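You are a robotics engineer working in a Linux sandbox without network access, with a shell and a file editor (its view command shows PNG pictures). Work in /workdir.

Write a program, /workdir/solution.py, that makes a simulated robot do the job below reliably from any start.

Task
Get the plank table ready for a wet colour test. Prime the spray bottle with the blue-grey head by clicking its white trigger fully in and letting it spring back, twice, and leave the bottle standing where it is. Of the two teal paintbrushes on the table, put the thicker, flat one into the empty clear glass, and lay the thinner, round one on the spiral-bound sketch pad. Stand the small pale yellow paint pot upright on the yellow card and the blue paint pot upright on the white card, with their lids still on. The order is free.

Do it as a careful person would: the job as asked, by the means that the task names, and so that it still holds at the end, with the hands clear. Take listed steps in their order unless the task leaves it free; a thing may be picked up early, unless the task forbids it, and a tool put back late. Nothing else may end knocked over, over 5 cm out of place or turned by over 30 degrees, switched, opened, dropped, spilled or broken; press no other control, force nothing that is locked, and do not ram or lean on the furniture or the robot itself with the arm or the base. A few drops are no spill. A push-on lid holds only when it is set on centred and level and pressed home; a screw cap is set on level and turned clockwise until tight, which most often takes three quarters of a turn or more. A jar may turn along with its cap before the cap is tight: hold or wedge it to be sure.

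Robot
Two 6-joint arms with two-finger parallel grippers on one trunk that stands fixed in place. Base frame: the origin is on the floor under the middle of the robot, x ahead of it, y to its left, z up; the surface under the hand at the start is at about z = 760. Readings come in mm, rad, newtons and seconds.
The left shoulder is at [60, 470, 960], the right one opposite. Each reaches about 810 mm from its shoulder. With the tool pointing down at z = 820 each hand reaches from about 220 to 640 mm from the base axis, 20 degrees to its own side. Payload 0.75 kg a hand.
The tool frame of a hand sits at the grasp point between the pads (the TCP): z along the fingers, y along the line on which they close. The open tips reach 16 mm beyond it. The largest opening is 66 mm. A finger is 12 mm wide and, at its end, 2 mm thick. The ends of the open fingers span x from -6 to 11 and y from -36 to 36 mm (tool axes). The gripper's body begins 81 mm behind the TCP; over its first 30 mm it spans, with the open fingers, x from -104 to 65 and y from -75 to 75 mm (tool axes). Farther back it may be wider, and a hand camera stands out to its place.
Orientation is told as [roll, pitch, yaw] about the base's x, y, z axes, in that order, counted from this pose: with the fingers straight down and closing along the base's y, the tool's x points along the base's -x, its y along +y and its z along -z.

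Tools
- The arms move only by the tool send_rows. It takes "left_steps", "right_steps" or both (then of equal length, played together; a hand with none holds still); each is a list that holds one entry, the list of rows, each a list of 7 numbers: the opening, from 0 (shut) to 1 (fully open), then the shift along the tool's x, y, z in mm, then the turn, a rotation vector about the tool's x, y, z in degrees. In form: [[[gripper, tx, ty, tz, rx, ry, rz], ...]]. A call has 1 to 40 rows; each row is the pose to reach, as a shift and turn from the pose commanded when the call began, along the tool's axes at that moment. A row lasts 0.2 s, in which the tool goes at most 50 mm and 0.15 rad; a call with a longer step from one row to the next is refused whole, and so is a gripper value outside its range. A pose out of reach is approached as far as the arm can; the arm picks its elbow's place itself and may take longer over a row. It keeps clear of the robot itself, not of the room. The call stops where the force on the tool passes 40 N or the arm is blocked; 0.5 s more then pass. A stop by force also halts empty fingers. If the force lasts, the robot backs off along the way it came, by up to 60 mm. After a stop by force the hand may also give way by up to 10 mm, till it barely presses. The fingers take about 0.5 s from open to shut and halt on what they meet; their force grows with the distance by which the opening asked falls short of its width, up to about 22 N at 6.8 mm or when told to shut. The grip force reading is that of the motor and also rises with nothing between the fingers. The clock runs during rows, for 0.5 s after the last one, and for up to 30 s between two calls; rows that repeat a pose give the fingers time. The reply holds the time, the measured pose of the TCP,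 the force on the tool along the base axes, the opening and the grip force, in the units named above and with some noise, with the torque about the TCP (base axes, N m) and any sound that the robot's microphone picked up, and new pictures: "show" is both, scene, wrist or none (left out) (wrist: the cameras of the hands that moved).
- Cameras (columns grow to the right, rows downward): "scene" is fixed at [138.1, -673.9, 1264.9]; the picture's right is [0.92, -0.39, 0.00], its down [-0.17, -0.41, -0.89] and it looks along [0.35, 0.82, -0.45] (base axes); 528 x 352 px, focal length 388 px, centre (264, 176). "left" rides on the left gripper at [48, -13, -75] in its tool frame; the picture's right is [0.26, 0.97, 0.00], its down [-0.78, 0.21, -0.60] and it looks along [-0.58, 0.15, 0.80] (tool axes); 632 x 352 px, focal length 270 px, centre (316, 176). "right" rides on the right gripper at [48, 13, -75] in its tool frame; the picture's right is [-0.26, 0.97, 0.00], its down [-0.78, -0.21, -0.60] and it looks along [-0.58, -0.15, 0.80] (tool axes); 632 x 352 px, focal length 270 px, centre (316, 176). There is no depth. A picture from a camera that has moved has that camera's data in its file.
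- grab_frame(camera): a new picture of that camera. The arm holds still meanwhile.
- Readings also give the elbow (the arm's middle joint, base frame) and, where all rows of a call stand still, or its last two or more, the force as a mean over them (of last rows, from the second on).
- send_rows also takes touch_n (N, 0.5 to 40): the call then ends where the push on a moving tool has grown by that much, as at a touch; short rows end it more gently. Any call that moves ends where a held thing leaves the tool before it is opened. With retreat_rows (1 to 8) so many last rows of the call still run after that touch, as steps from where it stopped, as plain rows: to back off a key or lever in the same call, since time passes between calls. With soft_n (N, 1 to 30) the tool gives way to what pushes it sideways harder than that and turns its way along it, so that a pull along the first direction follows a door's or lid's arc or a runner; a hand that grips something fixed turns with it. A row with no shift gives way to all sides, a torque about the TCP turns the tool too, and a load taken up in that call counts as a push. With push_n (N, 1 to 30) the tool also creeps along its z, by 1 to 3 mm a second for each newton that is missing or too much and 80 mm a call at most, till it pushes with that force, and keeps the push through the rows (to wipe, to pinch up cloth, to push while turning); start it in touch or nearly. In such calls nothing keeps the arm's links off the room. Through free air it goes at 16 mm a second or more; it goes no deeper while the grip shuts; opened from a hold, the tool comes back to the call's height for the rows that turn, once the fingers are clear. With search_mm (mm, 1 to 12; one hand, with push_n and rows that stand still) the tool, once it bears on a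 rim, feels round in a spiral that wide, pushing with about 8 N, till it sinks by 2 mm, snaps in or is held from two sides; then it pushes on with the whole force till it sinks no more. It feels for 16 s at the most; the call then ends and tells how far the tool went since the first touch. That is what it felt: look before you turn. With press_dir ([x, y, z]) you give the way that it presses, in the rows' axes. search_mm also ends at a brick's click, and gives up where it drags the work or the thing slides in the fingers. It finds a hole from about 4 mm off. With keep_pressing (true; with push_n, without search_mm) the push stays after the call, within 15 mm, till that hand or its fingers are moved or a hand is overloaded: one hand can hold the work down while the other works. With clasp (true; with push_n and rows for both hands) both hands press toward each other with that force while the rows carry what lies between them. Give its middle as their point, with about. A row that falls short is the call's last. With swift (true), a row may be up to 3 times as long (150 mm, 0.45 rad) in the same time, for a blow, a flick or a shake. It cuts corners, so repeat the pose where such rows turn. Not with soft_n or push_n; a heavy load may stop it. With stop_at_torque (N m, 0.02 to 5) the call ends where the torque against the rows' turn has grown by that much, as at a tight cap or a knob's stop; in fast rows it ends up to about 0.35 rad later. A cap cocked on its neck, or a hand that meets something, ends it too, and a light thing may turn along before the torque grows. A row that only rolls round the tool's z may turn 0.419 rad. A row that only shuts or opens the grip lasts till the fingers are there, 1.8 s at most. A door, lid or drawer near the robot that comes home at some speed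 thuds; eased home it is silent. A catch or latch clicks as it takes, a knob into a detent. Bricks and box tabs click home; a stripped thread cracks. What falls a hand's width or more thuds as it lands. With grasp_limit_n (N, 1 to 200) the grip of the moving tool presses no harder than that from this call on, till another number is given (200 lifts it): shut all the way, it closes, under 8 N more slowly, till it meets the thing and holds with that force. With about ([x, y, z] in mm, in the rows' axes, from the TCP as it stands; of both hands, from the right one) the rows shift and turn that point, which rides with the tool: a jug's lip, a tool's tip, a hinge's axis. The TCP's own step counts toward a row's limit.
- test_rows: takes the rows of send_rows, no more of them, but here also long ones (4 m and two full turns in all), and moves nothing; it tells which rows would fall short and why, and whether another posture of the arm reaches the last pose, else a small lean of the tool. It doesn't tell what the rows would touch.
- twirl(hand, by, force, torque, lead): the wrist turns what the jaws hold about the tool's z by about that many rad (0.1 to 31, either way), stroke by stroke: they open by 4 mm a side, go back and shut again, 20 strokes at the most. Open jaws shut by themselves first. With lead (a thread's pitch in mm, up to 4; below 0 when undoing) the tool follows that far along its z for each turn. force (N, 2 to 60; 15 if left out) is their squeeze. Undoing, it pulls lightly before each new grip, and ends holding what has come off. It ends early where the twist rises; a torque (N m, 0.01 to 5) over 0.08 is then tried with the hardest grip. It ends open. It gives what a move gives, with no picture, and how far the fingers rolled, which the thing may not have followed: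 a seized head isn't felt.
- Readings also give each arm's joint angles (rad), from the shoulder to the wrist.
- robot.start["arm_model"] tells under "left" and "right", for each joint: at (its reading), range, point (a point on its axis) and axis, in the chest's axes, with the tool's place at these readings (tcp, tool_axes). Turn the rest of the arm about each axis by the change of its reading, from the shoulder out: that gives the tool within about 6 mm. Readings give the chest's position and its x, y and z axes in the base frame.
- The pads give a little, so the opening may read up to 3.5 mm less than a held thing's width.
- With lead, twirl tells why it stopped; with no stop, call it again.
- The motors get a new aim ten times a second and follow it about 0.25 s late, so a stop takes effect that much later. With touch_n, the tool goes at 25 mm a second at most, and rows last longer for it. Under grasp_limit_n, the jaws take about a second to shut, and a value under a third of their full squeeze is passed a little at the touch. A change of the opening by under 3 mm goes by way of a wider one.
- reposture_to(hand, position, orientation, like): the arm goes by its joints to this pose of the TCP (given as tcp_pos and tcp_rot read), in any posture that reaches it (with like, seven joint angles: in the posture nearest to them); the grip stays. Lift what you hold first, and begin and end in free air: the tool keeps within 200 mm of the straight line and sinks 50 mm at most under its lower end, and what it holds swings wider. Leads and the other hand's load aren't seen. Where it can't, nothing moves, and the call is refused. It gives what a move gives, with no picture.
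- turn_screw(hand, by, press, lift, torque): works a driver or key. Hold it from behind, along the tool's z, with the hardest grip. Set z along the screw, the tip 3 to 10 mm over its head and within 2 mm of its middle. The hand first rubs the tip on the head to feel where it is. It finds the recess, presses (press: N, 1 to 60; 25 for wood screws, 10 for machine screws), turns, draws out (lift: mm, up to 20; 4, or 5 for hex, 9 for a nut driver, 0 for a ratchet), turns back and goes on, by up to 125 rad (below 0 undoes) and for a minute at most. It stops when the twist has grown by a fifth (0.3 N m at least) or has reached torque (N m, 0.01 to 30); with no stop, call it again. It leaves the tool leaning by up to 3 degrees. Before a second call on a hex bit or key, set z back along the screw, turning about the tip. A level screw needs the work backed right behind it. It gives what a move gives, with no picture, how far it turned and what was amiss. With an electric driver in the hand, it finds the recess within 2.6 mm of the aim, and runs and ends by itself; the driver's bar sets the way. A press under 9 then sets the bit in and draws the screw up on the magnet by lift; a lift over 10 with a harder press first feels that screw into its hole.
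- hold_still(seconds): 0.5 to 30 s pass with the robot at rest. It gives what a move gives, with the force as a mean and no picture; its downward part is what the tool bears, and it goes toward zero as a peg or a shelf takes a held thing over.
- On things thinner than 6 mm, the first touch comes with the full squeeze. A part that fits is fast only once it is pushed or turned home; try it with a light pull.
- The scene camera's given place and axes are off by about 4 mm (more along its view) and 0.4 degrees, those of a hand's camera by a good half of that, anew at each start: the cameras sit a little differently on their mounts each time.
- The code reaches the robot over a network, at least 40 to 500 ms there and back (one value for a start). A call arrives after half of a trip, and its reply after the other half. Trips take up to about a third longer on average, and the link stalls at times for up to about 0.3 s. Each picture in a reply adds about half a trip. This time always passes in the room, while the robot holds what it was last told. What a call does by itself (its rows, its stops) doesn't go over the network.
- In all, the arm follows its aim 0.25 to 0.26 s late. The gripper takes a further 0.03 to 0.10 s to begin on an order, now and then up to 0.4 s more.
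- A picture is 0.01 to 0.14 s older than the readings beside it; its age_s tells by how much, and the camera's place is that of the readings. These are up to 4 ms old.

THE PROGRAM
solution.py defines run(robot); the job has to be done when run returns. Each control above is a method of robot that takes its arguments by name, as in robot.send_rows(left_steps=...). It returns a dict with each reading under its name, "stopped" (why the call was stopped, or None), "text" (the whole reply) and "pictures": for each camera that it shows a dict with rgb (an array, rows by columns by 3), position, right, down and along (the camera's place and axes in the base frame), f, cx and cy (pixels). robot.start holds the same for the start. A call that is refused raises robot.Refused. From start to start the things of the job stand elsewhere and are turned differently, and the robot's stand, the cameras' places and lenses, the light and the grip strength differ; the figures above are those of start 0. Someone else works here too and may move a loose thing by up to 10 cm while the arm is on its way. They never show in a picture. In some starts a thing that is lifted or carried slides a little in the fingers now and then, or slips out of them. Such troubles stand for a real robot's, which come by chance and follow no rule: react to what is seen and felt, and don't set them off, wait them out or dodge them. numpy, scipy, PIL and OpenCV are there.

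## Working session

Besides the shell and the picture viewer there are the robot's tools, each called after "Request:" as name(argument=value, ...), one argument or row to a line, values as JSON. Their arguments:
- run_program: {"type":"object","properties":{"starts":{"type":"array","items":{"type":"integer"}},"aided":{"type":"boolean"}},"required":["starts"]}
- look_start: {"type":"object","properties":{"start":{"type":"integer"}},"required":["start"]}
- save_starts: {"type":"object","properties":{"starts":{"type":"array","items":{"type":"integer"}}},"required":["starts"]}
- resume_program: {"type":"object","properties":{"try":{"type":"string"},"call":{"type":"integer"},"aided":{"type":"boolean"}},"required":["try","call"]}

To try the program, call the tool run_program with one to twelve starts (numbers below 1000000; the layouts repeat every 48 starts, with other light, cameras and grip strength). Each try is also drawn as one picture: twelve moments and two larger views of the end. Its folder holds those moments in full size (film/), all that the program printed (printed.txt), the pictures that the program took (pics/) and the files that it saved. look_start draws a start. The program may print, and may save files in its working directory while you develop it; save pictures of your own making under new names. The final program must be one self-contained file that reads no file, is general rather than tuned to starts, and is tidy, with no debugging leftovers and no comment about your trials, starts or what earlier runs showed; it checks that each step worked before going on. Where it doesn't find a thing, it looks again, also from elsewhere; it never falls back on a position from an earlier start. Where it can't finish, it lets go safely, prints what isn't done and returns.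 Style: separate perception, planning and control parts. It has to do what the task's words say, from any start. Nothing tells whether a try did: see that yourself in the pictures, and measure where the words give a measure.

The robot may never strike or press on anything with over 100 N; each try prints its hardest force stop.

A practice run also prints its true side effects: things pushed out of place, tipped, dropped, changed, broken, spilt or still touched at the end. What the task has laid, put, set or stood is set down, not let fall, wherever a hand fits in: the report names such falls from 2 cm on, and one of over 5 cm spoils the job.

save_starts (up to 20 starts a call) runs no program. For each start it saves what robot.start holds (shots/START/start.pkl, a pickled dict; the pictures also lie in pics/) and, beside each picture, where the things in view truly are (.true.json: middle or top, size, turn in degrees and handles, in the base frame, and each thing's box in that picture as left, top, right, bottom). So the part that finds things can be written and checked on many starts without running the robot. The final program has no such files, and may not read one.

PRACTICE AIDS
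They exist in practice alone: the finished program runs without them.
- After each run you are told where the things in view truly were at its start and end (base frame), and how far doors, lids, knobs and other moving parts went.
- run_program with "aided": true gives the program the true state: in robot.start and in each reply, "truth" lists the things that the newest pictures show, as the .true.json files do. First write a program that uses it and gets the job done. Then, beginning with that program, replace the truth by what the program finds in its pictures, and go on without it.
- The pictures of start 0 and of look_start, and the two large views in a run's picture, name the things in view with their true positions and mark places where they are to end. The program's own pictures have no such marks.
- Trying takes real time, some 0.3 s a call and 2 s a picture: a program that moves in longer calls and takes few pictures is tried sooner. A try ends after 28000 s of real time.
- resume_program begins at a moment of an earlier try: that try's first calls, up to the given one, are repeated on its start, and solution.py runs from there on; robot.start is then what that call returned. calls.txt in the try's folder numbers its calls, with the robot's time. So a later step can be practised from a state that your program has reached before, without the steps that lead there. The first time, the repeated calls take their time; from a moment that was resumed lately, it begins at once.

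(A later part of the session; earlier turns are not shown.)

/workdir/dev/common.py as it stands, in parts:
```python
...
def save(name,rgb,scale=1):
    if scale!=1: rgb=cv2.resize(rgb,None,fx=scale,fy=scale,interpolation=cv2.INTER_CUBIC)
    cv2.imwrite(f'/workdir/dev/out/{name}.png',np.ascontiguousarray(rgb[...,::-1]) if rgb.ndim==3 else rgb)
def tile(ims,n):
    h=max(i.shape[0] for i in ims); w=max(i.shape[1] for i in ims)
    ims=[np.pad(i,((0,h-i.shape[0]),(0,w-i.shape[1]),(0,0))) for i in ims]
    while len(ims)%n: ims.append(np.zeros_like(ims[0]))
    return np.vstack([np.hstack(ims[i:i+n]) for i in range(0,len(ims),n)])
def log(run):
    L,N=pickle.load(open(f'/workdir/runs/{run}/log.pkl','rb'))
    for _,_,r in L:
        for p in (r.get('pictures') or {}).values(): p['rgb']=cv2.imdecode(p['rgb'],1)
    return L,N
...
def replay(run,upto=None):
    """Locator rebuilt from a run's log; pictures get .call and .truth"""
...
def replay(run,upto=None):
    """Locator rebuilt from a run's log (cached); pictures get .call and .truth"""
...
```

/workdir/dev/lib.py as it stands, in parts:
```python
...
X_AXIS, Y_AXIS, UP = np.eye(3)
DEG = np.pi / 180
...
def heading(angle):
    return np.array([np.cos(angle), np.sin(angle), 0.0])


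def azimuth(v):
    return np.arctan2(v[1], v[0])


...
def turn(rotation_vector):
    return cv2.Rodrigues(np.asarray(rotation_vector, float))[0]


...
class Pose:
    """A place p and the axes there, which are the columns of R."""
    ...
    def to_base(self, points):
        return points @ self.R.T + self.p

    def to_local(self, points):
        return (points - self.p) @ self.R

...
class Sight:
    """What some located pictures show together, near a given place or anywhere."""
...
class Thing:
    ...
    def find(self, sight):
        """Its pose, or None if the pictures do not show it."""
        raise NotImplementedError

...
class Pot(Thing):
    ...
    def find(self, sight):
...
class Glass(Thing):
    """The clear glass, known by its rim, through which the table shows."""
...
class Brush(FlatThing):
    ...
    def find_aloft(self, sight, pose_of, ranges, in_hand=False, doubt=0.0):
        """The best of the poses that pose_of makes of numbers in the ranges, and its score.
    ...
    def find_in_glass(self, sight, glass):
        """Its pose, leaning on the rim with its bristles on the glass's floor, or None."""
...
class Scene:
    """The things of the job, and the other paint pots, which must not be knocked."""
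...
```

```bash
cd /workdir; cat src/p3_detect.py
```

```text
# ======================================================================================
# Perception: the things
# ======================================================================================

# A tint is log(red / green), log(blue / green) and log brightness, each less that of the wood
# in the same picture. A colour is a usual tint and how far from it the colour still counts.
COLOURS = {
    "white": ((-0.11, 0.10, 0.78), (0.15, 0.14, 0.45)),
    "pale": ((-0.15, 0.11, 0.75), (0.21, 0.17, 0.45)),
    "yellow": ((-0.10, -0.18, 0.68), (0.15, 0.15, 0.48)),
    "cream": ((-0.06, -0.09, 0.65), (0.14, 0.12, 0.45)),
    "blue": ((-0.57, 0.43, 0.40), (0.32, 0.22, 0.55)),
    "blue-grey": ((-0.26, 0.27, 0.05), (0.23, 0.21, 0.62)),
    "teal": ((-0.53, 0.08, 0.37), (0.30, 0.22, 0.85)),
    "gold": ((0.08, -0.48, 0.35), (0.27, 0.34, 0.85)),
}
HAND_SHADOW = 0.55
SEARCH_RADIUS = 150.0


def plan_values(plan, points):
    return sample(plan, (points[..., :2] - PLAN_CORNER)[..., ::-1])


def peaks(plan, least, spacing):
    """The places of a plan's local maxima, the highest first."""
    cells = np.argwhere((plan > least) & (plan == ndimage.maximum_filter(plan, 2 * spacing + 1)))
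    return cells[np.argsort(-plan[tuple(cells.T)])] + PLAN_CORNER


class Sight:
    """What some located pictures show together, near a given place or anywhere."""

    def __init__(self, pictures, table, near=None):
        self.pictures = pictures
        self.region = cv2.distanceTransform(np.uint8(~table), cv2.DIST_L2, 3) < 130
        if near is not None:
            self.region &= plan_distance(near) < SEARCH_RADIUS
        self.tints = [self.tint(picture) for picture in pictures]
        self.plans = {}

    @staticmethod
    def tint(picture):
        red, green, blue = cv2.split(np.log((picture.rgb + np.float32(4))
                                            / (picture.wood_colour + np.float32(4))))
        return cv2.merge([red - green, blue - green, (red + green + blue) / 3])

    def likeness(self, colour, in_hand=False):
        """For each picture: 1 where it has the colour, -1 where not, 0 on the hands.

        A thing in the hand is also looked for between the fingers, and in their shadow.
        """
        usual, spread = np.float32(COLOURS[colour])
        images = []
        for tint, picture in zip(self.tints, self.pictures):
            off = tint - usual
            if in_hand:
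                off[..., 2] += np.clip(-off[..., 2], 0, HAND_SHADOW)
            images.append(np.clip(3 * (1 - norm(off / spread)), -1, 1) * (picture.free | in_hand))
        return images

    def merge(self, plans, z):
        """One plan of many, trusting nearer views more, and a plan of what was seen at all."""
        total, weights = 0.0, np.float32(0.002)
        for picture, plan in zip(self.pictures, plans):
            distance = plan_distance(picture.pose.p) ** 2 + np.float32(picture.pose.p[2] - z) ** 2
            weight = (picture.from_above(picture.free, z) > 0.99) * (250 ** 2 / distance) ** 2
            total, weights = total + (plan.T * weight.T).T, weights + weight
        return (total.T / weights.T).T, 1 - 0.002 / weights

    def plan(self, colour, z):
        if (colour, z) not in self.plans:
            self.plans[colour, z] = self.merge(
                (picture.from_above(image, z)
                 for picture, image in zip(self.pictures, self.likeness(colour))), z)
        return self.plans[colour, z]

    def roundness(self, z, inner, outer):
        """A plan of how well the edges in a ring about each spot run round that spot."""
        if ("edges", z) not in self.plans:
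            self.plans["edges", z] = self.merge(
                (self.edges(picture.from_above(tint[..., 2], z))
                 for picture, tint in zip(self.pictures, self.tints)), z)
        edges = self.plans["edges", z][0]
        x, y = np.mgrid[-outer:outer + 1, -outer:outer + 1]
        ring = (np.hypot(x, y) >= inner) & (np.hypot(x, y) <= outer + 0.3)
        double = 2 * np.arctan2(y, x)
        return sum(cv2.filter2D(edges[..., k].copy(), -1, np.float32(ring * wave / ring.sum()))
                   for k, wave in enumerate((np.cos(double), np.sin(double)))) * self.region

    @staticmethod
    def edges(shade):
        """The edges' direction as a vector of twice its angle, of length 1 on strong edges."""
        along_x, along_y = np.gradient(blur(shade, 0.7))
        strength = along_x ** 2 + along_y ** 2 + np.float32(0.03 ** 2)
        return cv2.merge([(along_x ** 2 - along_y ** 2) / strength,
                          2 * along_x * along_y / strength])


class Thing:
    """A thing on the table. Its own frame has the origin at table height.

    outline holds the points that a good view of it shows, and posts (x, y, radius, bottom,
    top) fill the room that it takes. pose is where it was last seen.
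    """

    outline = np.zeros((1, 3))
    posts = np.zeros((0, 5))

    def __init__(self, name):
        self.name = name
        self.pose = None

    def find(self, sight):
        """Its pose, or None if the pictures do not show it."""
        raise NotImplementedError

    def shift_since(self, pose):
        return distance_between(pose, self.pose, self.outline)

    def placed_posts(self):
        if self.pose is None:
            return Thing.posts
        x, y, z, radius = self.balls(self.pose).T
        half = (self.posts[:, 4] - self.posts[:, 3]) / 2
        return np.column_stack([x, y, radius, z - half, z + half])

    def balls(self, pose):
        """Balls (x, y, z, radius) that fill its room at a pose."""
        centres = np.column_stack([self.posts[:, :2], self.posts[:, 3:].mean(axis=1)])
        return np.column_stack([pose.to_base(centres), self.posts[:, 2]])


class Pot(Thing):
    """A paint pot, known by the rings on its lid and the lid's colour."""

    RADIUS, HEIGHT = 21.0, 24.0
    outline = circle(RADIUS + 6, HEIGHT, 8)
    posts = np.array([[0, 0, RADIUS, 0, HEIGHT]])
    LID_Z = TABLE_Z + HEIGHT - 1

    def __init__(self, name, colour):
        super().__init__(name)
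        self.colour = colour

    @classmethod
    def lids(cls, sight):
        rings = sight.roundness(cls.LID_Z, 11, 22)
        return [climb(lambda xy: plan_values(blurred, xy), place, [0.5, 0.5], 2)[0]
                for blurred in [blur(rings, 1.5)] for place in peaks(rings, 0.3, 30)]

    def find(self, sight):
        lid = np.vstack([circle(radius) for radius in (6, 12, 17)])
        plan = sight.plan(self.colour, self.LID_Z)[0]
        for place in self.lids(sight):
            dbg("      lid", self.name, place, round(float(plan_values(sight.roundness(self.LID_Z, 11, 22), place)), 2), round(float(plan_values(plan, lid[:, :2] + place).mean()), 2))
            if plan_values(plan, lid[:, :2] + place).mean() > 0:
                return flat_pose(place)
        return None


class Glass(Thing):
    """The clear glass, known by its rim, through which the table shows."""

    RADIUS, HEIGHT, FLOOR = 34.0, 75.0, 8.0
    outline = circle(RADIUS + 4, HEIGHT, 10)
    posts = np.array([[0, 0, RADIUS, 0, HEIGHT]])

    def find(self, sight):
        rim, inside, outside = (sight.roundness(TABLE_Z + self.HEIGHT, radius, radius + 5)
                                for radius in (30, 22, 38))
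        rings = blur(rim - (inside + outside) / 2, 0.7)
        pale = sight.plan("pale", TABLE_Z + self.HEIGHT)[0]
        dbg("      rims", [(p.tolist(), round(float(plan_values(rings, p)), 2)) for p in peaks(rings, 0.15, 30)[:3]])
        for place in peaks(rings, 0.27, 30):
            if plan_values(pale, circle(24)[:, :2] + place).mean() < 0.3:
                return flat_pose(place)
        return None


class FlatThing(Thing):
    """A thing known by a pattern of colours on a level plane.

    The pattern's parts are (colour, points, weight), with a weight below zero where the colour
    must be absent. The first part's colour covers the origin.
    """

    pattern = ()
    height = 0.0
    level = TABLE_Z
    least_agreement = 0.66

    def plans(self, sight):
        return [blur(cv2.merge(sight.plan(colour, self.level + self.height)), 0.8)
                for colour, _, _ in self.pattern]

    def match(self, plans, pose):
        """How well the pattern's visible share agrees with the plans, and that share."""
        score, seen = sum(plan_values(plan, pose.to_base(points)).mean(0) * [weight, abs(weight)]
                          for plan, (_, points, weight) in zip(plans, self.pattern))
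        return score / (seen + 0.02), seen

    def stays(self, sight):
        """Whether the little that may be in view looks as if it had not been moved."""
        agrees, seen = self.match(self.plans(sight), self.pose)
        dbg("      stays", self.name, round(float(agrees), 2), round(float(seen), 2))
        return agrees > 0.4 and seen > 0.1

    def find(self, sight):
        plans = self.plans(sight)
        best, best_score = None, 0.3
        last = [[*self.pose.p[:2], azimuth(self.pose.R[:, 0])]] if self.pose else []
        for rough in last + self.rough_places([plan[..., 0] for plan in plans], sight.region):
            place, _ = climb(lambda place: self.match(plans, flat_pose(place[:2], place[2]))[0],
                             rough, [2.0, 2.0, 2 * DEG], 3)
            pose = flat_pose(place[:2], place[2], self.level)
            agrees, seen = self.match(plans, pose)
            score = agrees * seen
            dbg("      flat", self.name, place[:2], round(place[2] / DEG), round(float(agrees), 2), round(float(score), 2), self.fits(pose, plans[0])) if agrees > 0.45 else 0
            if agrees > self.least_agreement and score > best_score and self.fits(pose, plans[0]):
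                best, best_score = pose, score
        return best

    def fits(self, pose, plan):
        """A further test of a match, on the plan of the first colour."""
        return True

    def rough_places(self, plans, region):
        """The best few places (x, y, yaw) on a coarse grid."""
        cells = np.argwhere(((plans[0] > 0.2) & region)[::3, ::3]) * 3
        cells = cells[::len(cells) // 2500 + 1] + PLAN_CORNER
        if not len(cells):
            return []
        lenient = [cv2.dilate(blur(plan * np.sign(weight), 1), np.ones((5, 5))) * abs(weight)
                   for plan, (_, _, weight) in zip(plans, self.pattern)]
        yaws = np.arange(0, 360, 4) * DEG
        scores = np.array([
            sum(plan_values(plan, cells[:, None] + (points @ turn(UP * yaw).T)[:, :2]).mean(1)
                for plan, (_, points, _) in zip(lenient, self.pattern)) for yaw in yaws])
        places = []
        while len(places) < 4 and scores.max() > 0.3:
            k, cell = np.unravel_index(scores.argmax(), scores.shape)
            places.append([*cells[cell], yaws[k]])
            scores[np.ix_(np.abs(wrap(yaws - yaws[k], np.pi)) < 0.3,
                          norm(cells - cells[cell]) < 40)] = 0
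        return places


class Sheet(FlatThing):
    """A card or the pad's page, long side along x."""

    def __init__(self, name, colour, length, width, height):
        super().__init__(name)
        self.half = np.array([length, width]) / 2
        self.height = height
        self.outline = self.border(8, 3) + height * UP
        if height:
            self.posts = np.array([[x, y, 30, 0, 19] for x in (-60, -20, 20, 60)
                                   for y in (-33, 0, 33)], float)
        inside = lattice(*(np.linspace(-0.7, 0.7, 5)[:, None] * self.half).T)
        self.pattern = ((colour, inside, 0.2),
                        (colour, np.vstack([self.border(-2, 7), self.border(-7, 5)]), 0.4),
                        (colour, np.vstack([self.border(3 + height / 6, 7),
                                            self.border(8 + height / 2, 5)]), -0.4))

    def border(self, outward, count):
        along = np.linspace(-0.85, 0.85, count)[:, None] * self.half
        across = np.array([[-1], [1]]) * (self.half + outward)
        return np.vstack([lattice(along[:, 0], across[:, 1]), lattice(across[:, 0], along[:, 1])])


class Brush(FlatThing):
    """A teal brush along x, with the bristles' tip at x = TIP and the handle's end at END."""

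    TIP, END = -130.0, 59.0
    least_agreement = 0.45

    def __init__(self, name, thickness, widths, band):
        super().__init__(name)
        self.widths = widths
        self.height = thickness / 2
        self.outline = lattice(np.linspace(self.TIP + 20, self.END + 8, 8), (-10, 10), [self.height])
        self.posts = np.array([[x, 0, 8, 0, thickness] for x in np.linspace(self.TIP, self.END, 13)])
        first, last = self.TIP + np.array(band)
        xs = np.linspace(last + 3, self.END - 3, 14)
        radii = self.height * np.linspace(0.98, 0.62, 14)

        def beside(offsets):
            return np.vstack([np.column_stack([xs, sign * offsets, 0 * xs]) for sign in (1, -1)])

        ends = lattice([last - 8, last - 4, self.END + 3, self.END + 7], (-1, 1))
        self.along_axis = (
            ("teal", beside(0.65 * radii), 0.36), ("teal", ends, -0.1),
            ("white", lattice(np.linspace(first + 3, last - 3, 5), (-1, 1)), 0.12),
            ("gold", lattice(np.linspace(self.TIP + 6, first - 5, 7), (-1, 1)), 0.12))
        self.pattern = (*self.along_axis, ("teal", beside(radii + 2), -0.3))

    def fits(self, pose, plan):
        """Tells the brushes apart by the width of the handle."""
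        cuts = pose.to_base(lattice(range(-30, 20, 5), range(-12, 13)).reshape(10, 25, 3))
        widths = plan_values(plan, cuts).mean(axis=2).sum(axis=1)
        return self.widths[0] < np.percentile(widths, 70) < self.widths[1]

    def find_aloft(self, sight, pose_of, ranges, in_hand=False, doubt=0.0):
        """The best of the poses that pose_of makes of numbers in the ranges, and its score.

        doubt is what a unit of each number costs.
        """
        parts = [([blur(image, 1.2) for image in sight.likeness(colour, in_hand)],
                  points * [1, 0, 1] + self.height * UP, weight)
                 for colour, points, weight in self.along_axis]

        def score(numbers):
            pose = pose_of(*numbers)
            return np.sum(
                [weight * sample(image, picture.project(pose.to_base(points))).mean()
                 for images, points, weight in parts
                 for image, picture in zip(images, sight.pictures)]
            ) / len(sight.pictures) - np.sum(doubt * np.abs(numbers))

        numbers, best = climb(score, max(product(*ranges), key=score),
                              [(r[1] - r[0]) / 2 for r in ranges], 3)
        dbg("      aloft", numbers, round(best, 2))
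        return pose_of(*numbers), best

    def find_in_hand(self, sight, held):
        """Its pose in the tool frame, from the holding hand's picture, or None.

        It may have slid along itself and swung between the pads.
        """
        picture = sight.pictures[0]
        tool = picture.pose @ picture.model.camera_in_tool().inverse()
        pinch = Pose(np.array([2.5, 0, 10]), held.R)

        def pose_of(slide, swing):
            swung = pinch @ Pose(np.zeros(3), turn(Y_AXIS * swing * DEG))
            return tool @ swung @ (pinch.inverse() @ held).shifted(slide * X_AXIS)

        pose, score = self.find_aloft(sight, pose_of, (range(-42, 43, 3), range(-90, 91, 3)),
                                      in_hand=True, doubt=0.001)
        return tool.inverse() @ pose if score > 0.15 else None

    def find_in_glass(self, sight, glass):
        """Its pose, leaning on the rim with its bristles on the glass's floor, or None."""
        def pose_of(way, lean, foot):
            R = turn(UP * way * DEG) @ turn(Y_AXIS * (lean - 90) * DEG)
            tip = glass.p + Glass.FLOOR * UP - foot * heading(way * DEG)
            return Pose(tip - R @ [self.TIP, 0, self.height], R)

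        pose, score = self.find_aloft(sight, pose_of, (range(0, 360, 5), range(20, 45, 4),
                                                       (12, 19, 26)))
        return pose if score > 0.2 and pose.R[2, 0] > 0.5 else None


def rounded_box(low, high, radius=3.0):
    corners = lattice(*np.array([low, high]).T + [radius, -radius])
    return (corners[:, None] + radius * BALL).reshape(-1, 3)


def rod(start, end, radius):
    return np.vstack([start + radius * BALL, end + radius * BALL])


class Bottle(Thing):
    """The spray bottle, nozzle along x, known by the outlines of its convex parts."""

    HEAD = (rounded_box([-25.5, -10.5, 175], [12.5, 10.5, 208.5]),
            rounded_box([5, -8, 193], [47.5, 8, 209]),
            np.vstack([circle(15.3, 158.5), circle(15.3, 175)]))
    PALE_PARTS = (rod([36.3, 0, 190], [39, 0, 164.5], 5), rod([39, 0, 164.5], [44.8, 0, 148.5], 5),
                  rod([50, 0, 201], [53, 0, 201], 6),
                  np.vstack([circle(32.3, 2), circle(32.3, 117)]),
                  np.vstack([circle(32.3, 117), circle(11.3, 149), circle(11.3, 159)]))
    # Midway between the collar's back and the trigger's front.
    PINCH = np.array([14.8, 0.0, 162.2])
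    outline = np.array([[-28, 0, 175], [-28, 0, 208], [60, 0, 208], [50, 0, 145], [0, 0, 160],
                        [0, 0, 120], [0, 0, 60]], float)
    posts = np.array([[0, 0, 33, 0, 125], [0, 0, 22, 125, 145], [0, 0, 16, 145, 175],
                      [-14, 0, 14, 175, 209], [6, 0, 12, 175, 209], [25, 0, 11, 192, 209],
                      [49, 0, 11, 192, 209], [42, 0, 8, 143, 192]], float)

    def find(self, sight):
        evidence = sum(blur(sight.plan(colour, TABLE_Z + z)[0], 6) for colour, z in (
            ("pale", 30), ("pale", 80), ("pale", 125), ("blue-grey", 170), ("blue-grey", 198)))
        views = list(zip(sight.pictures, sight.likeness("blue-grey"), sight.likeness("pale")))
        best, best_score = None, 0.0
        for place in peaks(evidence * sight.region, 0.5, 25)[:2]:
            head = flat_pose(place).to_base(self.outline)
            shown = sorted(views, key=lambda view: -view[0].sees(head).sum())[:3]

            def score(place):
                return sum(self.overlap(view, flat_pose(place[:2], place[2])) for view in shown)

            rough = [climb(lambda place: score(place)[0], [*place, yaw], [6.0, 6.0, 20 * DEG], 1)
                     for yaw in np.arange(0, 360, 90) * DEG]
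            place, _ = climb(lambda place: score(place)[0], max(rough, key=lambda r: r[1])[0],
                             [2.0, 2.0, 4 * DEG], 4)
            total, head_total, head_area = score(place)
            dbg("      bottle", place[:2], round(place[2] / DEG), round(total), round(head_total), round(head_area))
            if head_area > 300 and head_total > 0.4 * head_area and total > best_score:
                best, best_score = flat_pose(place[:2], place[2]), total
        return best

    def overlap(self, view, pose):
        """How well the outlines cover their colours: in all, for the head, and its area."""
        picture, blue_grey, pale = view
        head, rest = (self.silhouette(picture, pose, parts)
                      for parts in (self.HEAD, self.PALE_PARTS))
        on_head = np.vdot(head, blue_grey)
        return np.array([on_head + 0.4 * np.vdot(np.maximum(rest - head, 0), pale), on_head,
                         head[picture.free].sum()])

    @staticmethod
    def silhouette(picture, pose, parts):
        mask = np.zeros(picture.free.shape, np.uint8)
        for part in parts:
            pixels = picture.project(pose.to_base(part))
            if np.abs(pixels).max() < 3000:
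                cv2.fillConvexPoly(mask, cv2.convexHull(np.int32(16 * pixels)), 255, cv2.LINE_AA, 4)
        return mask * np.float32(1 / 255)


class Scene:
    """The things of the job, and the other paint pots, which must not be knocked."""

    def __init__(self):
        self.bottle = Bottle("spray bottle")
        self.glass = Glass("glass")
        self.pad = Sheet("sketch pad", "white", 146.0, 112.0, 12.0)
        self.yellow_card = Sheet("yellow card", "yellow", 127.0, 76.0, 0.0)
        self.white_card = Sheet("white card", "white", 127.0, 76.0, 0.0)
        self.yellow_pot = Pot("yellow pot", "cream")
        self.blue_pot = Pot("blue pot", "blue")
        self.flat_brush = Brush("flat brush", 14.0, (8.7, 16), (63, 94))
        self.round_brush = Brush("round brush", 8.0, (4, 8.7), (58, 84))
        self.things = list(vars(self).values())
        self.other_pots = []

    def find_all(self, sight):
        for thing in self.things:
            thing.pose = thing.find(sight) or thing.pose
        ours = [pot.pose.p[:2] for pot in (self.yellow_pot, self.blue_pot) if pot.pose]
        self.other_pots = []
        for place in Pot.lids(sight):
            if all(norm(place - other) > 30 for other in ours):
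                self.other_pots.append(Pot("paint pot", None))
                self.other_pots[-1].pose = flat_pose(place)

    def posts(self, *left_out):
        return np.vstack([thing.placed_posts() for thing in self.things + self.other_pots
                          if thing not in left_out])
```

```bash
cd /workdir; cat dev/common.py dev/dbg.py dev/mk.sh; tail -45 runs/020_start15/dbg.txt | cut -c1-260; cat runs/020_start15/printed.txt | tail
```

```text
import pickle, json, numpy as np, cv2
def load(s):
    d=pickle.load(open(f'/workdir/shots/{s}/start.pkl','rb'))
    return d
def truth(s):
    out=[];seen=set()
    for c in ('scene','right','left'):
        for t in json.load(open(f'/workdir/shots/{s}/pics/000_{c}.true.json'))['things']:
            k=(t['name'],tuple(t['centre']))
            if k not in seen:
                seen.add(k); out.append(t)
    return out
def save(name,rgb,scale=1):
    if scale!=1: rgb=cv2.resize(rgb,None,fx=scale,fy=scale,interpolation=cv2.INTER_CUBIC)
    cv2.imwrite(f'/workdir/dev/out/{name}.png',np.ascontiguousarray(rgb[...,::-1]) if rgb.ndim==3 else rgb)
def tile(ims,n):
    h=max(i.shape[0] for i in ims); w=max(i.shape[1] for i in ims)
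    ims=[np.pad(i,((0,h-i.shape[0]),(0,w-i.shape[1]),(0,0))) for i in ims]
    while len(ims)%n: ims.append(np.zeros_like(ims[0]))
    return np.vstack([np.hstack(ims[i:i+n]) for i in range(0,len(ims),n)])
def log(run):
    L,N=pickle.load(open(f'/workdir/runs/{run}/log.pkl','rb'))
    for _,_,r in L:
        for p in (r.get('pictures') or {}).values(): p['rgb']=cv2.imdecode(p['rgb'],1)
    return L,N
SURV=[0,1,3,5,6,8,9,10,13,14,19,25]
np.set_printoptions(precision=1,suppress=True,linewidth=200)
def replay(run,upto=None):
    """Locator rebuilt from a run's log; pictures get .call and .truth"""
    import lib
    L,N=log(run); loc=lib.Locator(L[0][2]); P=[]; last=L[0][2]
    for i,(n,kw,r) in enumerate(L[:upto]):
        if 'left_opening' in r: last=r
        if n=='grab_frame' and kw['camera']!='scene':
            h=kw['camera']; p=lib.HandPicture(r['pictures'][h],loc.models[h],last[h+"_opening"],lib.NO_BALLS); p.call=i; p.truth=r.get('truth'); P.append(p)
            if len(P)==12: loc.calibrate(P)
            elif len(P)>12: loc.add(p)
    return loc,L,N
def replay(run,upto=None):
    """Locator rebuilt from a run's log (cached); pictures get .call and .truth"""
    import lib,os
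    L,N=log(run); f=f'/workdir/dev/out/rp_{run}.pkl'
    if os.path.exists(f): return pickle.load(open(f,'rb')),L,N
    loc=lib.Locator(L[0][2]); P=[]
    for i,_,h,op,load,q in [n for n in N if n[1]=='shot']:
        r=L[i][2]; p=lib.HandPicture(r['pictures'][h],loc.models[h],q,loc.models[h].free_pixels(op,load)); p.call=i; p.truth=r.get('truth'); P.append(p)
        if len(P)==12: loc.calibrate(P)
        elif len(P)>12: loc.add(p)
    for p in loc.pictures: p.grain=p.has_grain=None
    pickle.dump(loc,open(f,'wb')); return loc,L,N
def shot(loc,call): return [p for p in loc.pictures if p.call==call][0]


# ---- development only ----
import pickle as _pickle, traceback as _tb, time as _time
_LOG = []; _LAST = {}; _WATCH = True; _SHOW = None
class _Spy:
    def __init__(s, robot):
        s._r = robot; s.start = robot.start; s.Refused = robot.Refused
        _LOG.append(('start', {}, robot.start))
    def __getattr__(s, name):
        f = getattr(s._r, name)
        def g(**kw):
            if _WATCH and name == 'send_rows' and any(0 < _LAST.get(h + '_opening', 66) < 45 and h + '_steps' in kw and kw[h + '_steps'][0][-1][0] == 0 for h in HANDS):
                kw['show'] = 'scene'
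            if _SHOW and name == 'send_rows': kw['show'] = _SHOW
            r = f(**kw); _LAST.update({k: v for k, v in r.items() if k.endswith('opening')}); _LOG.append((name, kw, r))
            if r.get('stopped') or r.get('heard'):
                dbg('!! t=%s stopped=%s heard=%s' % (r.get('time_s'), r.get('stopped'), r.get('heard')))
            return r
        return g
_NOTES = []
_DBG = open('dbg.txt', 'w')
def note(*a):
    _NOTES.append((len(_LOG) - 1,) + a)
def dbg(*a):
    np.set_printoptions(precision=1, suppress=True, linewidth=200)
    print('[%d]' % (len(_LOG) - 1), *a, file=_DBG, flush=True)
_run = run
def run(robot):
    try:
        _run(_Spy(robot))
    except Exception:
        print(_tb.format_exc()[-500:])
    finally:
        out = []
        for n, kw, r in _LOG:
            r = dict(r)
            if r.get('pictures'):
                r['pictures'] = {c: dict(p, rgb=cv2.imencode('.png', p['rgb'])[1]) for c, p in r['pictures'].items()}
            out.append((n, kw, r))
        _pickle.dump((out, _NOTES), open('log.pkl', 'wb'))
        print('cpu', round(_time.process_time(), 1))
#!/bin/bash
# builds dev/lib.py from the parts; with an argument also solution.py (dbg | final | an experiment file)
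cd /workdir; cat src/p*.py > dev/lib.py
cat >> dev/lib.py <<'F'

def dbg(*a): print(*a)
def note(*a): pass
F
if [ "$1" = final ]; then cat src/p*.py | grep -v '^\s*\(dbg\|note\)(' > solution.py
elif [ "$1" = dbg ]; then cat src/p*.py dev/dbg.py > solution.py
elif [ -n "$1" ]; then cat src/p*.py dev/$1 dev/dbg.py > solution.py; fi
[154]   move left [ 448.3   68.4 1022.4] err [-0.8 -0.4  2.3] open 65.7
[155]   look left True [ 0.4  0.2 -0.6  0.   0.1 -0. ]
[155]       bottle [479.8  47.9] 89 8903 7134 8611
[155]   found spray bottle (array([479.8,  47.9, 760. ]), 89, 'moved', array([-0.8, -0.1,  0. ]))
[155] view ['yellow pot', 'yellow card'] left 1.5
[157]   move left [421.5 186.1 851.1] err [-1.6  2.6 -4.7] open 65.7
[158]   look left True [-0.2 -0.7  0.3 -0.  -0.1 -0.1]
[158]       flat yellow card [386.  183.5] 90 0.87 0.87 True
[158]       flat yellow card [386.  183.5] 90 0.87 0.87 True
[158]       flat yellow card [386.  183.5] 90 0.87 0.87 True
[158]       flat yellow card [386.  183.5] 270 0.87 0.87 True
[158]   found yellow card (array([386. , 183.5, 760. ]), -90, 'moved', array([-0.5,  0. ,  0. ]))
[158]       lid yellow pot [388. 185.] 0.49 0.62
[158]   found yellow pot (array([388., 185., 760.]), 0, 'moved', array([0., 0., 0.]))
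[158] view ['blue pot', 'white card'] right 1.8
[160]   move left [ 343.   520.5 1054.3] err [3.  0.5 4.3] open 65.7
[162]   move right [417.  -96.5 852.5] err [ 1.5 -0.7 -0.4] open 65.6
[163]   look right True [-1.6  1.6 -0.7  0.   0.1  0.3]
[163]       flat white card [385.  -99.5] 90 0.82 0.82 True
[163]       flat white card [385.  -99.5] 90 0.82 0.82 True
[163]       flat white card [385.  -99.5] 90 0.82 0.82 True
[163]   found white card (array([385. , -99.5, 760. ]), 90, 'moved', array([0. , 0.2, 0. ]))
[163]       lid blue pot [387. -97.] 0.63 0.42
[163]   found blue pot (array([387., -97., 760.]), 0, 'moved', array([-1.,  0.,  0.]))
[163] view ['round brush', 'sketch pad'] right 2.1
[164]   move right [541.9 -98.4 980.7] err [ 0.1 -0.3 -0.4] open 65.6
[165]   look right True [ 0.1  1.1  0.2  0.1 -0.   0.1]
[165]       flat sketch pad [ 652.  -111.2] 91 0.8 0.8 True
[165]       flat sketch pad [ 653.  -109.8] 92 0.8 0.8 True
[165]       flat sketch pad [ 660.8 -115.2] 105 0.48 0.47 True
[165]   found sketch pad (array([ 652. , -111.2,  760. ]), 91, 'moved', array([-2. ,  0.8,  0. ]))
[165]       flat round brush [676.6 -84.6] 47 0.77 0.77 True
[165]       flat round brush [676.  -85.2] 48 0.77 0.76 True
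[165]   found round brush (array([676.6, -84.6, 772. ]), 47, 'moved', array([-1. , -0.5,  0. ]))
[165] view ['flat brush', 'glass'] left 1.7
[167]   move right [ 339.7 -519.7 1050.1] err [-0.3  0.3  0.1] open 65.6
[169]   move left [623.7 270.3 950.3] err [-0.6  1.8  0.7] open 65.7
[170]   look left True [ 0.1  0.2  0.3  0.1 -0.  -0. ]
[170] view ['flat brush', 'glass'] left 2.0
[172]   move left [629.5 314.  917.8] err [-0.1 -1.8 -3.1] open 65.7
[173]   look left True [ 0.5  1.   0.6  0.1 -0.1  0.1]
[173]       rims [([644.0, 285.0], 0.39), ([779.0, 302.0], 0.17), ([593.0, 210.0], 0.16)]
[173]   found glass (array([644., 285., 760.]), 0, 'moved', array([-2.,  1.,  0.]))
[173]       aloft [285.   39.    9.4] 0.3
[175]   move left [ 341.3  521.1 1051.5] err [1.3 1.1 1.5] open 65.7
All steps are done.
cpu 81.9
```

```bash
cd /workdir; grep -n -A60 '===== put the flat' runs/020_start15/dbg.txt | grep -v '      flat' | cut -c1-200 | head -70; cd dev; python -c "
from common import *
L,N=log('020_start15')
ims=[]
for i,(n,kw,r) in enumerate(L):
    if n=='grab_frame' and i>=130 and i<156: print(i,kw)
"
```

```text
180:[112] ===== put the flat brush into the glass
181-[112] approach flat brush left 3.8
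182-[114]   move right [ 338.5 -520.5 1049. ] err [-1.5 -0.5 -1. ] open 65.6
183-[116]   move left [560.6 218.5 843.8] err [-0.  -2.3  1.3] open 66.0
184-[117]   look left True [ 0.8  0.3 -0.   0.  -0.2  0. ]
188-[117]   found flat brush (array([575.5, 239.2, 760. ]), -88, 'moved', array([-1. ,  4.2,  0. ]))
189-[118]   move left [566.7 236.1 806.9] err [-0.1  1.9 -1.5] open 66.0
190-[119]   look left True [ 0.6  0.4  0.2  0.  -0.1  0. ]
194-[119]   found flat brush (array([575.5, 241. , 760. ]), -88, 'moved', array([0. , 1.8, 0. ]))
195-[121]   move left [570.3 244.3 780.3] err [-2.2  0.7 -0.7] open 35.9
196-[122]   move left [572.7 243.2 780.3] err [ 0.3 -0.4 -0.7] open 35.9
197-[123]   move left [574.1 243.9 779.9] err [ 0.7 -1.1  3.6] open 36.0
198-[124]   grasped 10.4 33.1 [ 0.3 -2.1 -1.1]
199-[125]   move left [573.4 244.4 806.3] err [ 0.1 -0.6 -1.9] open 10.4
200-[128]   move left [643.4 258.  983.3] err [0.5 1.4 2.8] open 10.4
201-[128] view ['glass'] right 4.9
202-[130]   move right [ 561.6   -3.2 1004.9] err [-1.5  0.2  0.8] open 65.6
203-[131]   look right True [-0.8  1.6 -0.2  0.  -0.1  0.1]
204-[131]       rims [([644.0, 284.0], 0.46), ([736.0, 239.0], 0.21), ([651.0, 241.0], 0.2)]
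205-[131]   found glass (array([644., 284., 760.]), 0, 'moved', array([-1., -2.,  0.]))
206-[132]   look left True [ 0.1 -1.1  1.1 -0.  -0.2  0. ]
207-[132]       aloft [-15.   -5.8] 0.43
208-[134]   move right [ 339.7 -520.2 1049.4] err [-0.3 -0.2 -0.6] open 65.6
209-[135]   move left [652.2 250.6 994.4] err [ 1.4  0.4 -1.3] open 10.4
210-[135] view ['glass'] right 4.8
211-[137]   move right [ 561.6   -5.1 1004.2] err [-0.5  0.3  0. ] open 65.6
212-[138]   look right True [-0.8  1.9 -0.1  0.  -0.1  0.2]
213-[138]       rims [([643.0, 283.0], 0.46), ([650.0, 238.0], 0.24), ([652.0, 136.0], 0.22)]
214-[138]   found glass (array([643., 283., 760.]), 0, 'moved', array([-1., -1.,  0.]))
215-[139]   look left True [ 0.3 -0.9  0.5 -0.  -0.2  0. ]
216-[139]       aloft [0.  0.2] 0.45
217-[140]   move left [647.3 258.8 911.1] err [-0.9 -1.2 -1.5] open 10.4
218-[141]   move left [647.6 261.  905.1] err [-0.4  0.2 -0.5] open 10.4
219-[141]   set down [-0.4  0.2 -1.5] 10.4
220-[143]   move left [619.3 307.9 945.8] err [-0.4 -0.7 -0.8] open 35.8
221-[144] view ['flat brush', 'glass'] left 1.5
222-[146]   move right [ 340.3 -521.3 1050.3] err [ 0.3 -1.3  0.3] open 65.6
223-[147]   move left [ 610.8  316.4 1008.8] err [-0.7  0.8 -0.3] open 65.7
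224-[148]   look left True [ 0.5 -1.1  1.1  0.  -0.2 -0. ]
225-[148] view ['flat brush', 'glass'] left 2.1
226-[150]   move left [ 619.4  228.3 1012.4] err [-1.1  0.5  0.6] open 65.7
227-[151]   look left True [ 0.7  0.3  0.4 -0.  -0.2  0. ]
228-[151]       rims [([644.0, 285.0], 0.27), ([680.0, 205.0], 0.17), ([782.0, 299.0], 0.17)]
229-[151]   found glass None
230-[151] view ['glass'] left 2.4
231-[152]   move left [612.6 322.6 998.5] err [ 1.5 -0.4  1.2] open 65.7
232-[153]   look left True [ 0.3  0.  -0.  -0.  -0.1  0. ]
233-[153]       rims [([646.0, 284.0], 0.35), ([528.0, 207.0], 0.18), ([550.0, 376.0], 0.16)]
234-[153]   found glass (array([646., 284., 760.]), 0, 'moved', array([3., 1., 0.]))
235-[153]       aloft [285.   42.8  23.4] 0.4
236-[153] ===== final check
237-[153] view ['spray bottle'] left 1.5
238-[154]   move left [ 448.3   68.4 1022.4] err [-0.8 -0.4  2.3] open 65.7
239-[155]   look left True [ 0.4  0.2 -0.6  0.   0.1 -0. ]
240-[155]       bottle [479.8  47.9] 89 8903 7134 8611
131 {'camera': 'right'}
132 {'camera': 'left'}
138 {'camera': 'right'}
139 {'camera': 'left'}
148 {'camera': 'left'}
151 {'camera': 'left'}
153 {'camera': 'left'}
155 {'camera': 'left'}
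```

```bash
cd /workdir/dev; python -c "
from common import *
L,N=log('020_start15')
ims=[]
for i,(n,kw,r) in enumerate(L):
    if n=='grab_frame' and i in (139,148,151,153,170,173): ims.append(r['pictures'][kw['camera']]['rgb'])
save('a',tile(ims,2))
sc=[(i,r['pictures']['scene']['rgb']) for i,(n,kw,r) in enumerate(L) if i>120 and 'scene' in (r.get('pictures') or {})]
print([i for i,_ in sc])
for i in range(139,145): print(i,L[i][0],L[i][2].get('left_force'),L[i][2].get('heard'))
"
```

```text
[124, 125, 126, 127, 128, 135, 140, 141]
139 grab_frame None None
140 send_rows [1.7, -0.8, 5.1] None
141 send_rows [-5.9, 0.6, 4.3] None
142 send_rows [5.9, -1.2, 4.2] None
143 send_rows [19.7, -1.7, -4.8] None
144 send_rows [8.9, -1.3, -6.2] None
```

View /workdir/dev/out/a.png

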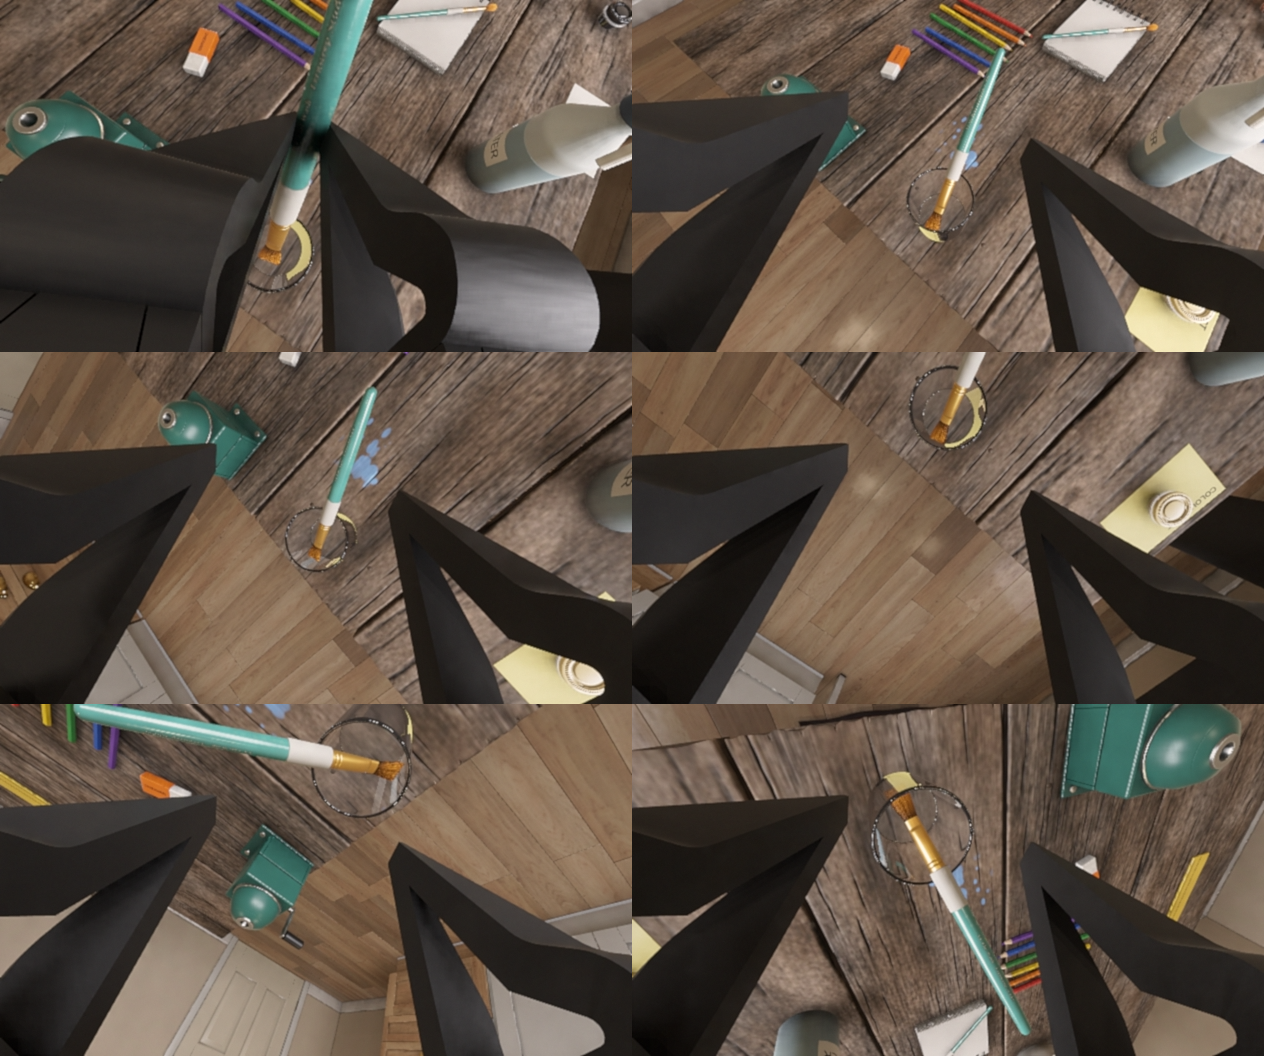

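```bash
cd /workdir/dev; cat > tipfit.py <<'F'
import sys
from common import *
import lib
from lib import *
lib.dbg=lambda *a:None
for run in sys.argv[1:]:
    loc,L,N=replay(run)
    P=loc.pictures[-2:]
    goals=[n for n in N if n[1]=='goal' and n[2]=='flat brush']
    g=Pose(**goals[-1][4]); b=Pose(**goals[-1][3])
    last=goals[-1][0]
    after=[p for p in loc.pictures if p.call>last]
    P=after[:2]+after[-2:]
    sc=Scene(); br=sc.flat_brush
    sight=Sight(P,loc.table,g.p)
    sc.glass.pose=g; g2=sc.glass.find(sight) or g
    def pose_of(way,lean,foot,up,side):
        R = turn(UP * way * DEG) @ turn(Y_AXIS * (lean - 90) * DEG)
        tip = g2.p + (Glass.FLOOR+up) * UP - foot * heading(way * DEG)+side*heading(way*DEG+np.pi/2)
        return Pose(tip - R @ [br.TIP, 0, br.height], R)
    p0=br.find_in_glass(sight,g2); w=azimuth(p0.R[:,0])/DEG
    lib.dbg=lambda *a:print(run,*a)
    pose,score=br.find_aloft(sight,pose_of,(np.arange(w-6,w+7,3),range(24,56,3),(12,19,26,33),range(-6,31,4),(-4,0,4)))
    lib.dbg=lambda *a:None
    print('   tip at set down',g.to_local(b.to_base(np.array([br.TIP,0,br.height]))),'glass moved',g2.p-g.p, 'middle', pose.to_base(np.array([-35.5,0,7]))-g2.p)
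F
python tipfit.py 020_start15 020_start12 020_start17 020_start22 020_start23 020_start24 2>&1 | grep -v '^ *$' | cut -c1-200
```

```text
020_start15       aloft [-75.1  50.4  26.4  29.5   0. ] 0.59
   tip at set down [-2.7 12.2  6.6] glass moved [1. 2. 0.] middle [ 11.9 -44.9  97.7]
020_start12       aloft [-90.8  39.4  33.   10.2  -4.8] 0.54
   tip at set down [1.1 9.9 8.1] glass moved [0. 1. 0.] middle [ -5.1 -26.9  91.3]
020_start17       aloft [-57.9  39.   32.6   8.8  -0.5] 0.58
   tip at set down [-7.4  9.7  4.8] glass moved [-1.  1.  0.] middle [ 13.9 -23.1  90.2]
020_start22       aloft [-76.7  36.   26.    0.8  -0.2] 0.55
   tip at set down [-2.6  9.4  7.7] glass moved [0. 1. 0.] middle [  6.6 -28.8  85.2]
020_start23       aloft [-82.3  36.   26.4   3.2  -0.5] 0.58
   tip at set down [ 0.8  7.  13. ] glass moved [-1.  0.  0.] middle [  3.4 -28.9  87.7]
020_start24       aloft [-59.9  39.   33.    6.5  -4.8] 0.51
   tip at set down [-5.6  7.6 11.9] glass moved [-1.  2.  0.] middle [  9.1 -25.3  87.9]
```

```bash
cd /workdir; cat dev/ed.py; cat dev/plan0.py; cat src/p0_head.py src/p1_geometry.py | head -120
```

```text
def sub(f,*pairs):
    f='/workdir/src/'+f; s=open(f).read()
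    for a,b in zip(pairs[::2],pairs[1::2]):
        assert s.count(a)==1,(f,a,s.count(a)); s=s.replace(a,b)
    open(f,'w').write(s)
def span(f,a,b,new):
    f='/workdir/src/'+f; s=open(f).read(); assert s.count(a)==1,(f,a,s.count(a))
    i=s.index(a); j=s.index(b,i) if b else len(s); open(f,'w').write(s[:i]+new+s[j:])
from det0 import *
def setup(s):
    T=tposes(truth(s)); sc=Scene()
    for t in sc.things: t.pose=T.get(t.name)
    st=load(s); return sc,{h:Planner(HandModel(h,st)) for h in HANDS}
def posts(sc,*ex): return np.vstack([t.placed_posts() for t in sc.things if t not in ex])
def desc(P): 
    z=P.R[:,2]; return 't%d/a%d'%(np.arccos(-z[2])/DEG,azimuth(z)/DEG)
if __name__=='__main__':
  for s in range(40):
    sc,PL=setup(s); t0=time.time(); out=[]
    if any(t.pose is None for t in sc.things): print(s,'missing',[t.name for t in sc.things if t.pose is None]); continue
    q0={h:PL[h].joints(Pose(np.array([300,sg*480,1040.]),tool_rotation())) for h,sg in zip(HANDS,(1,-1))}
    c,g,h=min(((*Priming(sc.bottle).best_grip(PL[h],q0[h],posts(sc,sc.bottle)),h) for h in HANDS),key=lambda o:o[0]); out.append('B %s %.1f'%(h[0],c))
    for m in (PotOnCard(sc.yellow_pot,sc.yellow_card),PotOnCard(sc.blue_pot,sc.white_card),BrushOnPad(sc.round_brush,sc.pad),BrushInGlass(sc.flat_brush,sc.glass)):
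        pp=posts(sc,m.thing); tp=posts(sc,m.thing,m.target)
        c,g,h=min(((*m.best_grip(PL[h],q0[h],pp,tp),h) for h in HANDS),key=lambda o:o[0])
        if g is None: out.append('NONE'); continue
        pl=PL[h]; tool=m.thing.pose@g; q=pl.joints(tool.shifted(m.HOVER)); _,goal=m.best_goal(pl,q,g.inverse(),tp)
        q2=pl.joints((goal.pose@g).shifted(goal.waiting)); r=pl.route(q,q2,pp,m.width,m.thing.balls(g.inverse()))
        top=max(pl.kinematics.forward(x).p[2] for x in r) if r is not None else -1
        out.append('%s %.1f %s>%s z%d'%(h[0],c,desc(tool),desc(goal.pose@g),top))
        m.thing.pose=goal.pose
    print(s,'%.0fs'%(time.time()-t0),' | '.join(out))
"""Gets the plank table ready for a wet colour test.

Parts, in this order:
  geometry    poses, the arms' kinematics and the sizes of the things
  perception  locating the hand cameras on the table's grain, and finding the things
  planning    viewing, gripping and placing poses that are in reach and keep clear
  control     moving the soft arms to true poses
  job         the five steps, each checked and repeated if need be

Lengths are in mm and angles in rad; places are in the base frame.
"""
import re
from dataclasses import dataclass
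from itertools import product

import cv2
import numpy as np
from scipy import ndimage
from scipy.spatial import KDTree
from scipy.spatial.transform import Rotation


# ======================================================================================
# Geometry
# ======================================================================================

HANDS = ("left", "right")
X_AXIS, Y_AXIS, UP = np.eye(3)
DEG = np.pi / 180
TABLE_Z = 760.0
FULL_OPENING = 66.0
FULL_SQUEEZE = 200
TOOL_DOWN = np.diag([-1.0, 1.0, -1.0])


def norm(v):
    return np.linalg.norm(v, axis=-1)


def unit(v):
    return v / np.maximum(norm(v), 1e-9)[..., None]


def wrap(angle, period=2 * np.pi):
    return (angle + period / 2) % period - period / 2


def heading(angle):
    return np.array([np.cos(angle), np.sin(angle), 0.0])


def azimuth(v):
    return np.arctan2(v[1], v[0])


def at_height(xy, z):
    xy = np.asarray(xy, float)[..., :2]
    return np.concatenate([xy, np.broadcast_to(z, xy.shape[:-1])[..., None]], axis=-1)


def turn(rotation_vector):
    return cv2.Rodrigues(np.asarray(rotation_vector, float))[0]


def turn_vector(rotation):
    return Rotation.from_matrix(rotation).as_rotvec()


def skew(v):
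    return np.cross(np.eye(3), np.asarray(v)[..., None, :])


def tool_rotation(roll=0.0, pitch=0.0, yaw=0.0):
    return turn(UP * yaw) @ turn(Y_AXIS * pitch) @ turn(X_AXIS * roll) @ TOOL_DOWN


@dataclass
class Pose:
    """A place p and the axes there, which are the columns of R."""
    p: np.ndarray
    R: np.ndarray

    def __matmul__(self, other):
        return Pose(self.p + self.R @ other.p, self.R @ other.R)

    def inverse(self):
        return Pose(-self.p @ self.R, self.R.T)

    def to_base(self, points):
        return points @ self.R.T + self.p

    def to_local(self, points):
        return (points - self.p) @ self.R

    def shifted(self, shift):
        return Pose(self.p + shift, self.R)

    def backed(self, distance):
        return self.shifted(-distance * self.R[:, 2])

    def plus(self, twist):
        return Pose(self.p + twist[:3], turn(twist[3:]) @ self.R)

    def minus(self, other):
        return np.r_[self.p - other.p, turn_vector(self.R @ other.R.T)]


def flat_pose(xy, yaw=0.0, z=TABLE_Z):
    return Pose(at_height(xy, z), turn(UP * yaw))


def circle(radius, z=0.0, count=16):
    return np.array([radius * heading(a) + z * UP for a in np.arange(count) * 2 * np.pi / count])


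def lattice(xs, ys, zs=(0.0,)):
    return np.array(list(product(xs, ys, zs)), float)


def distance_between(first, second, points):
```

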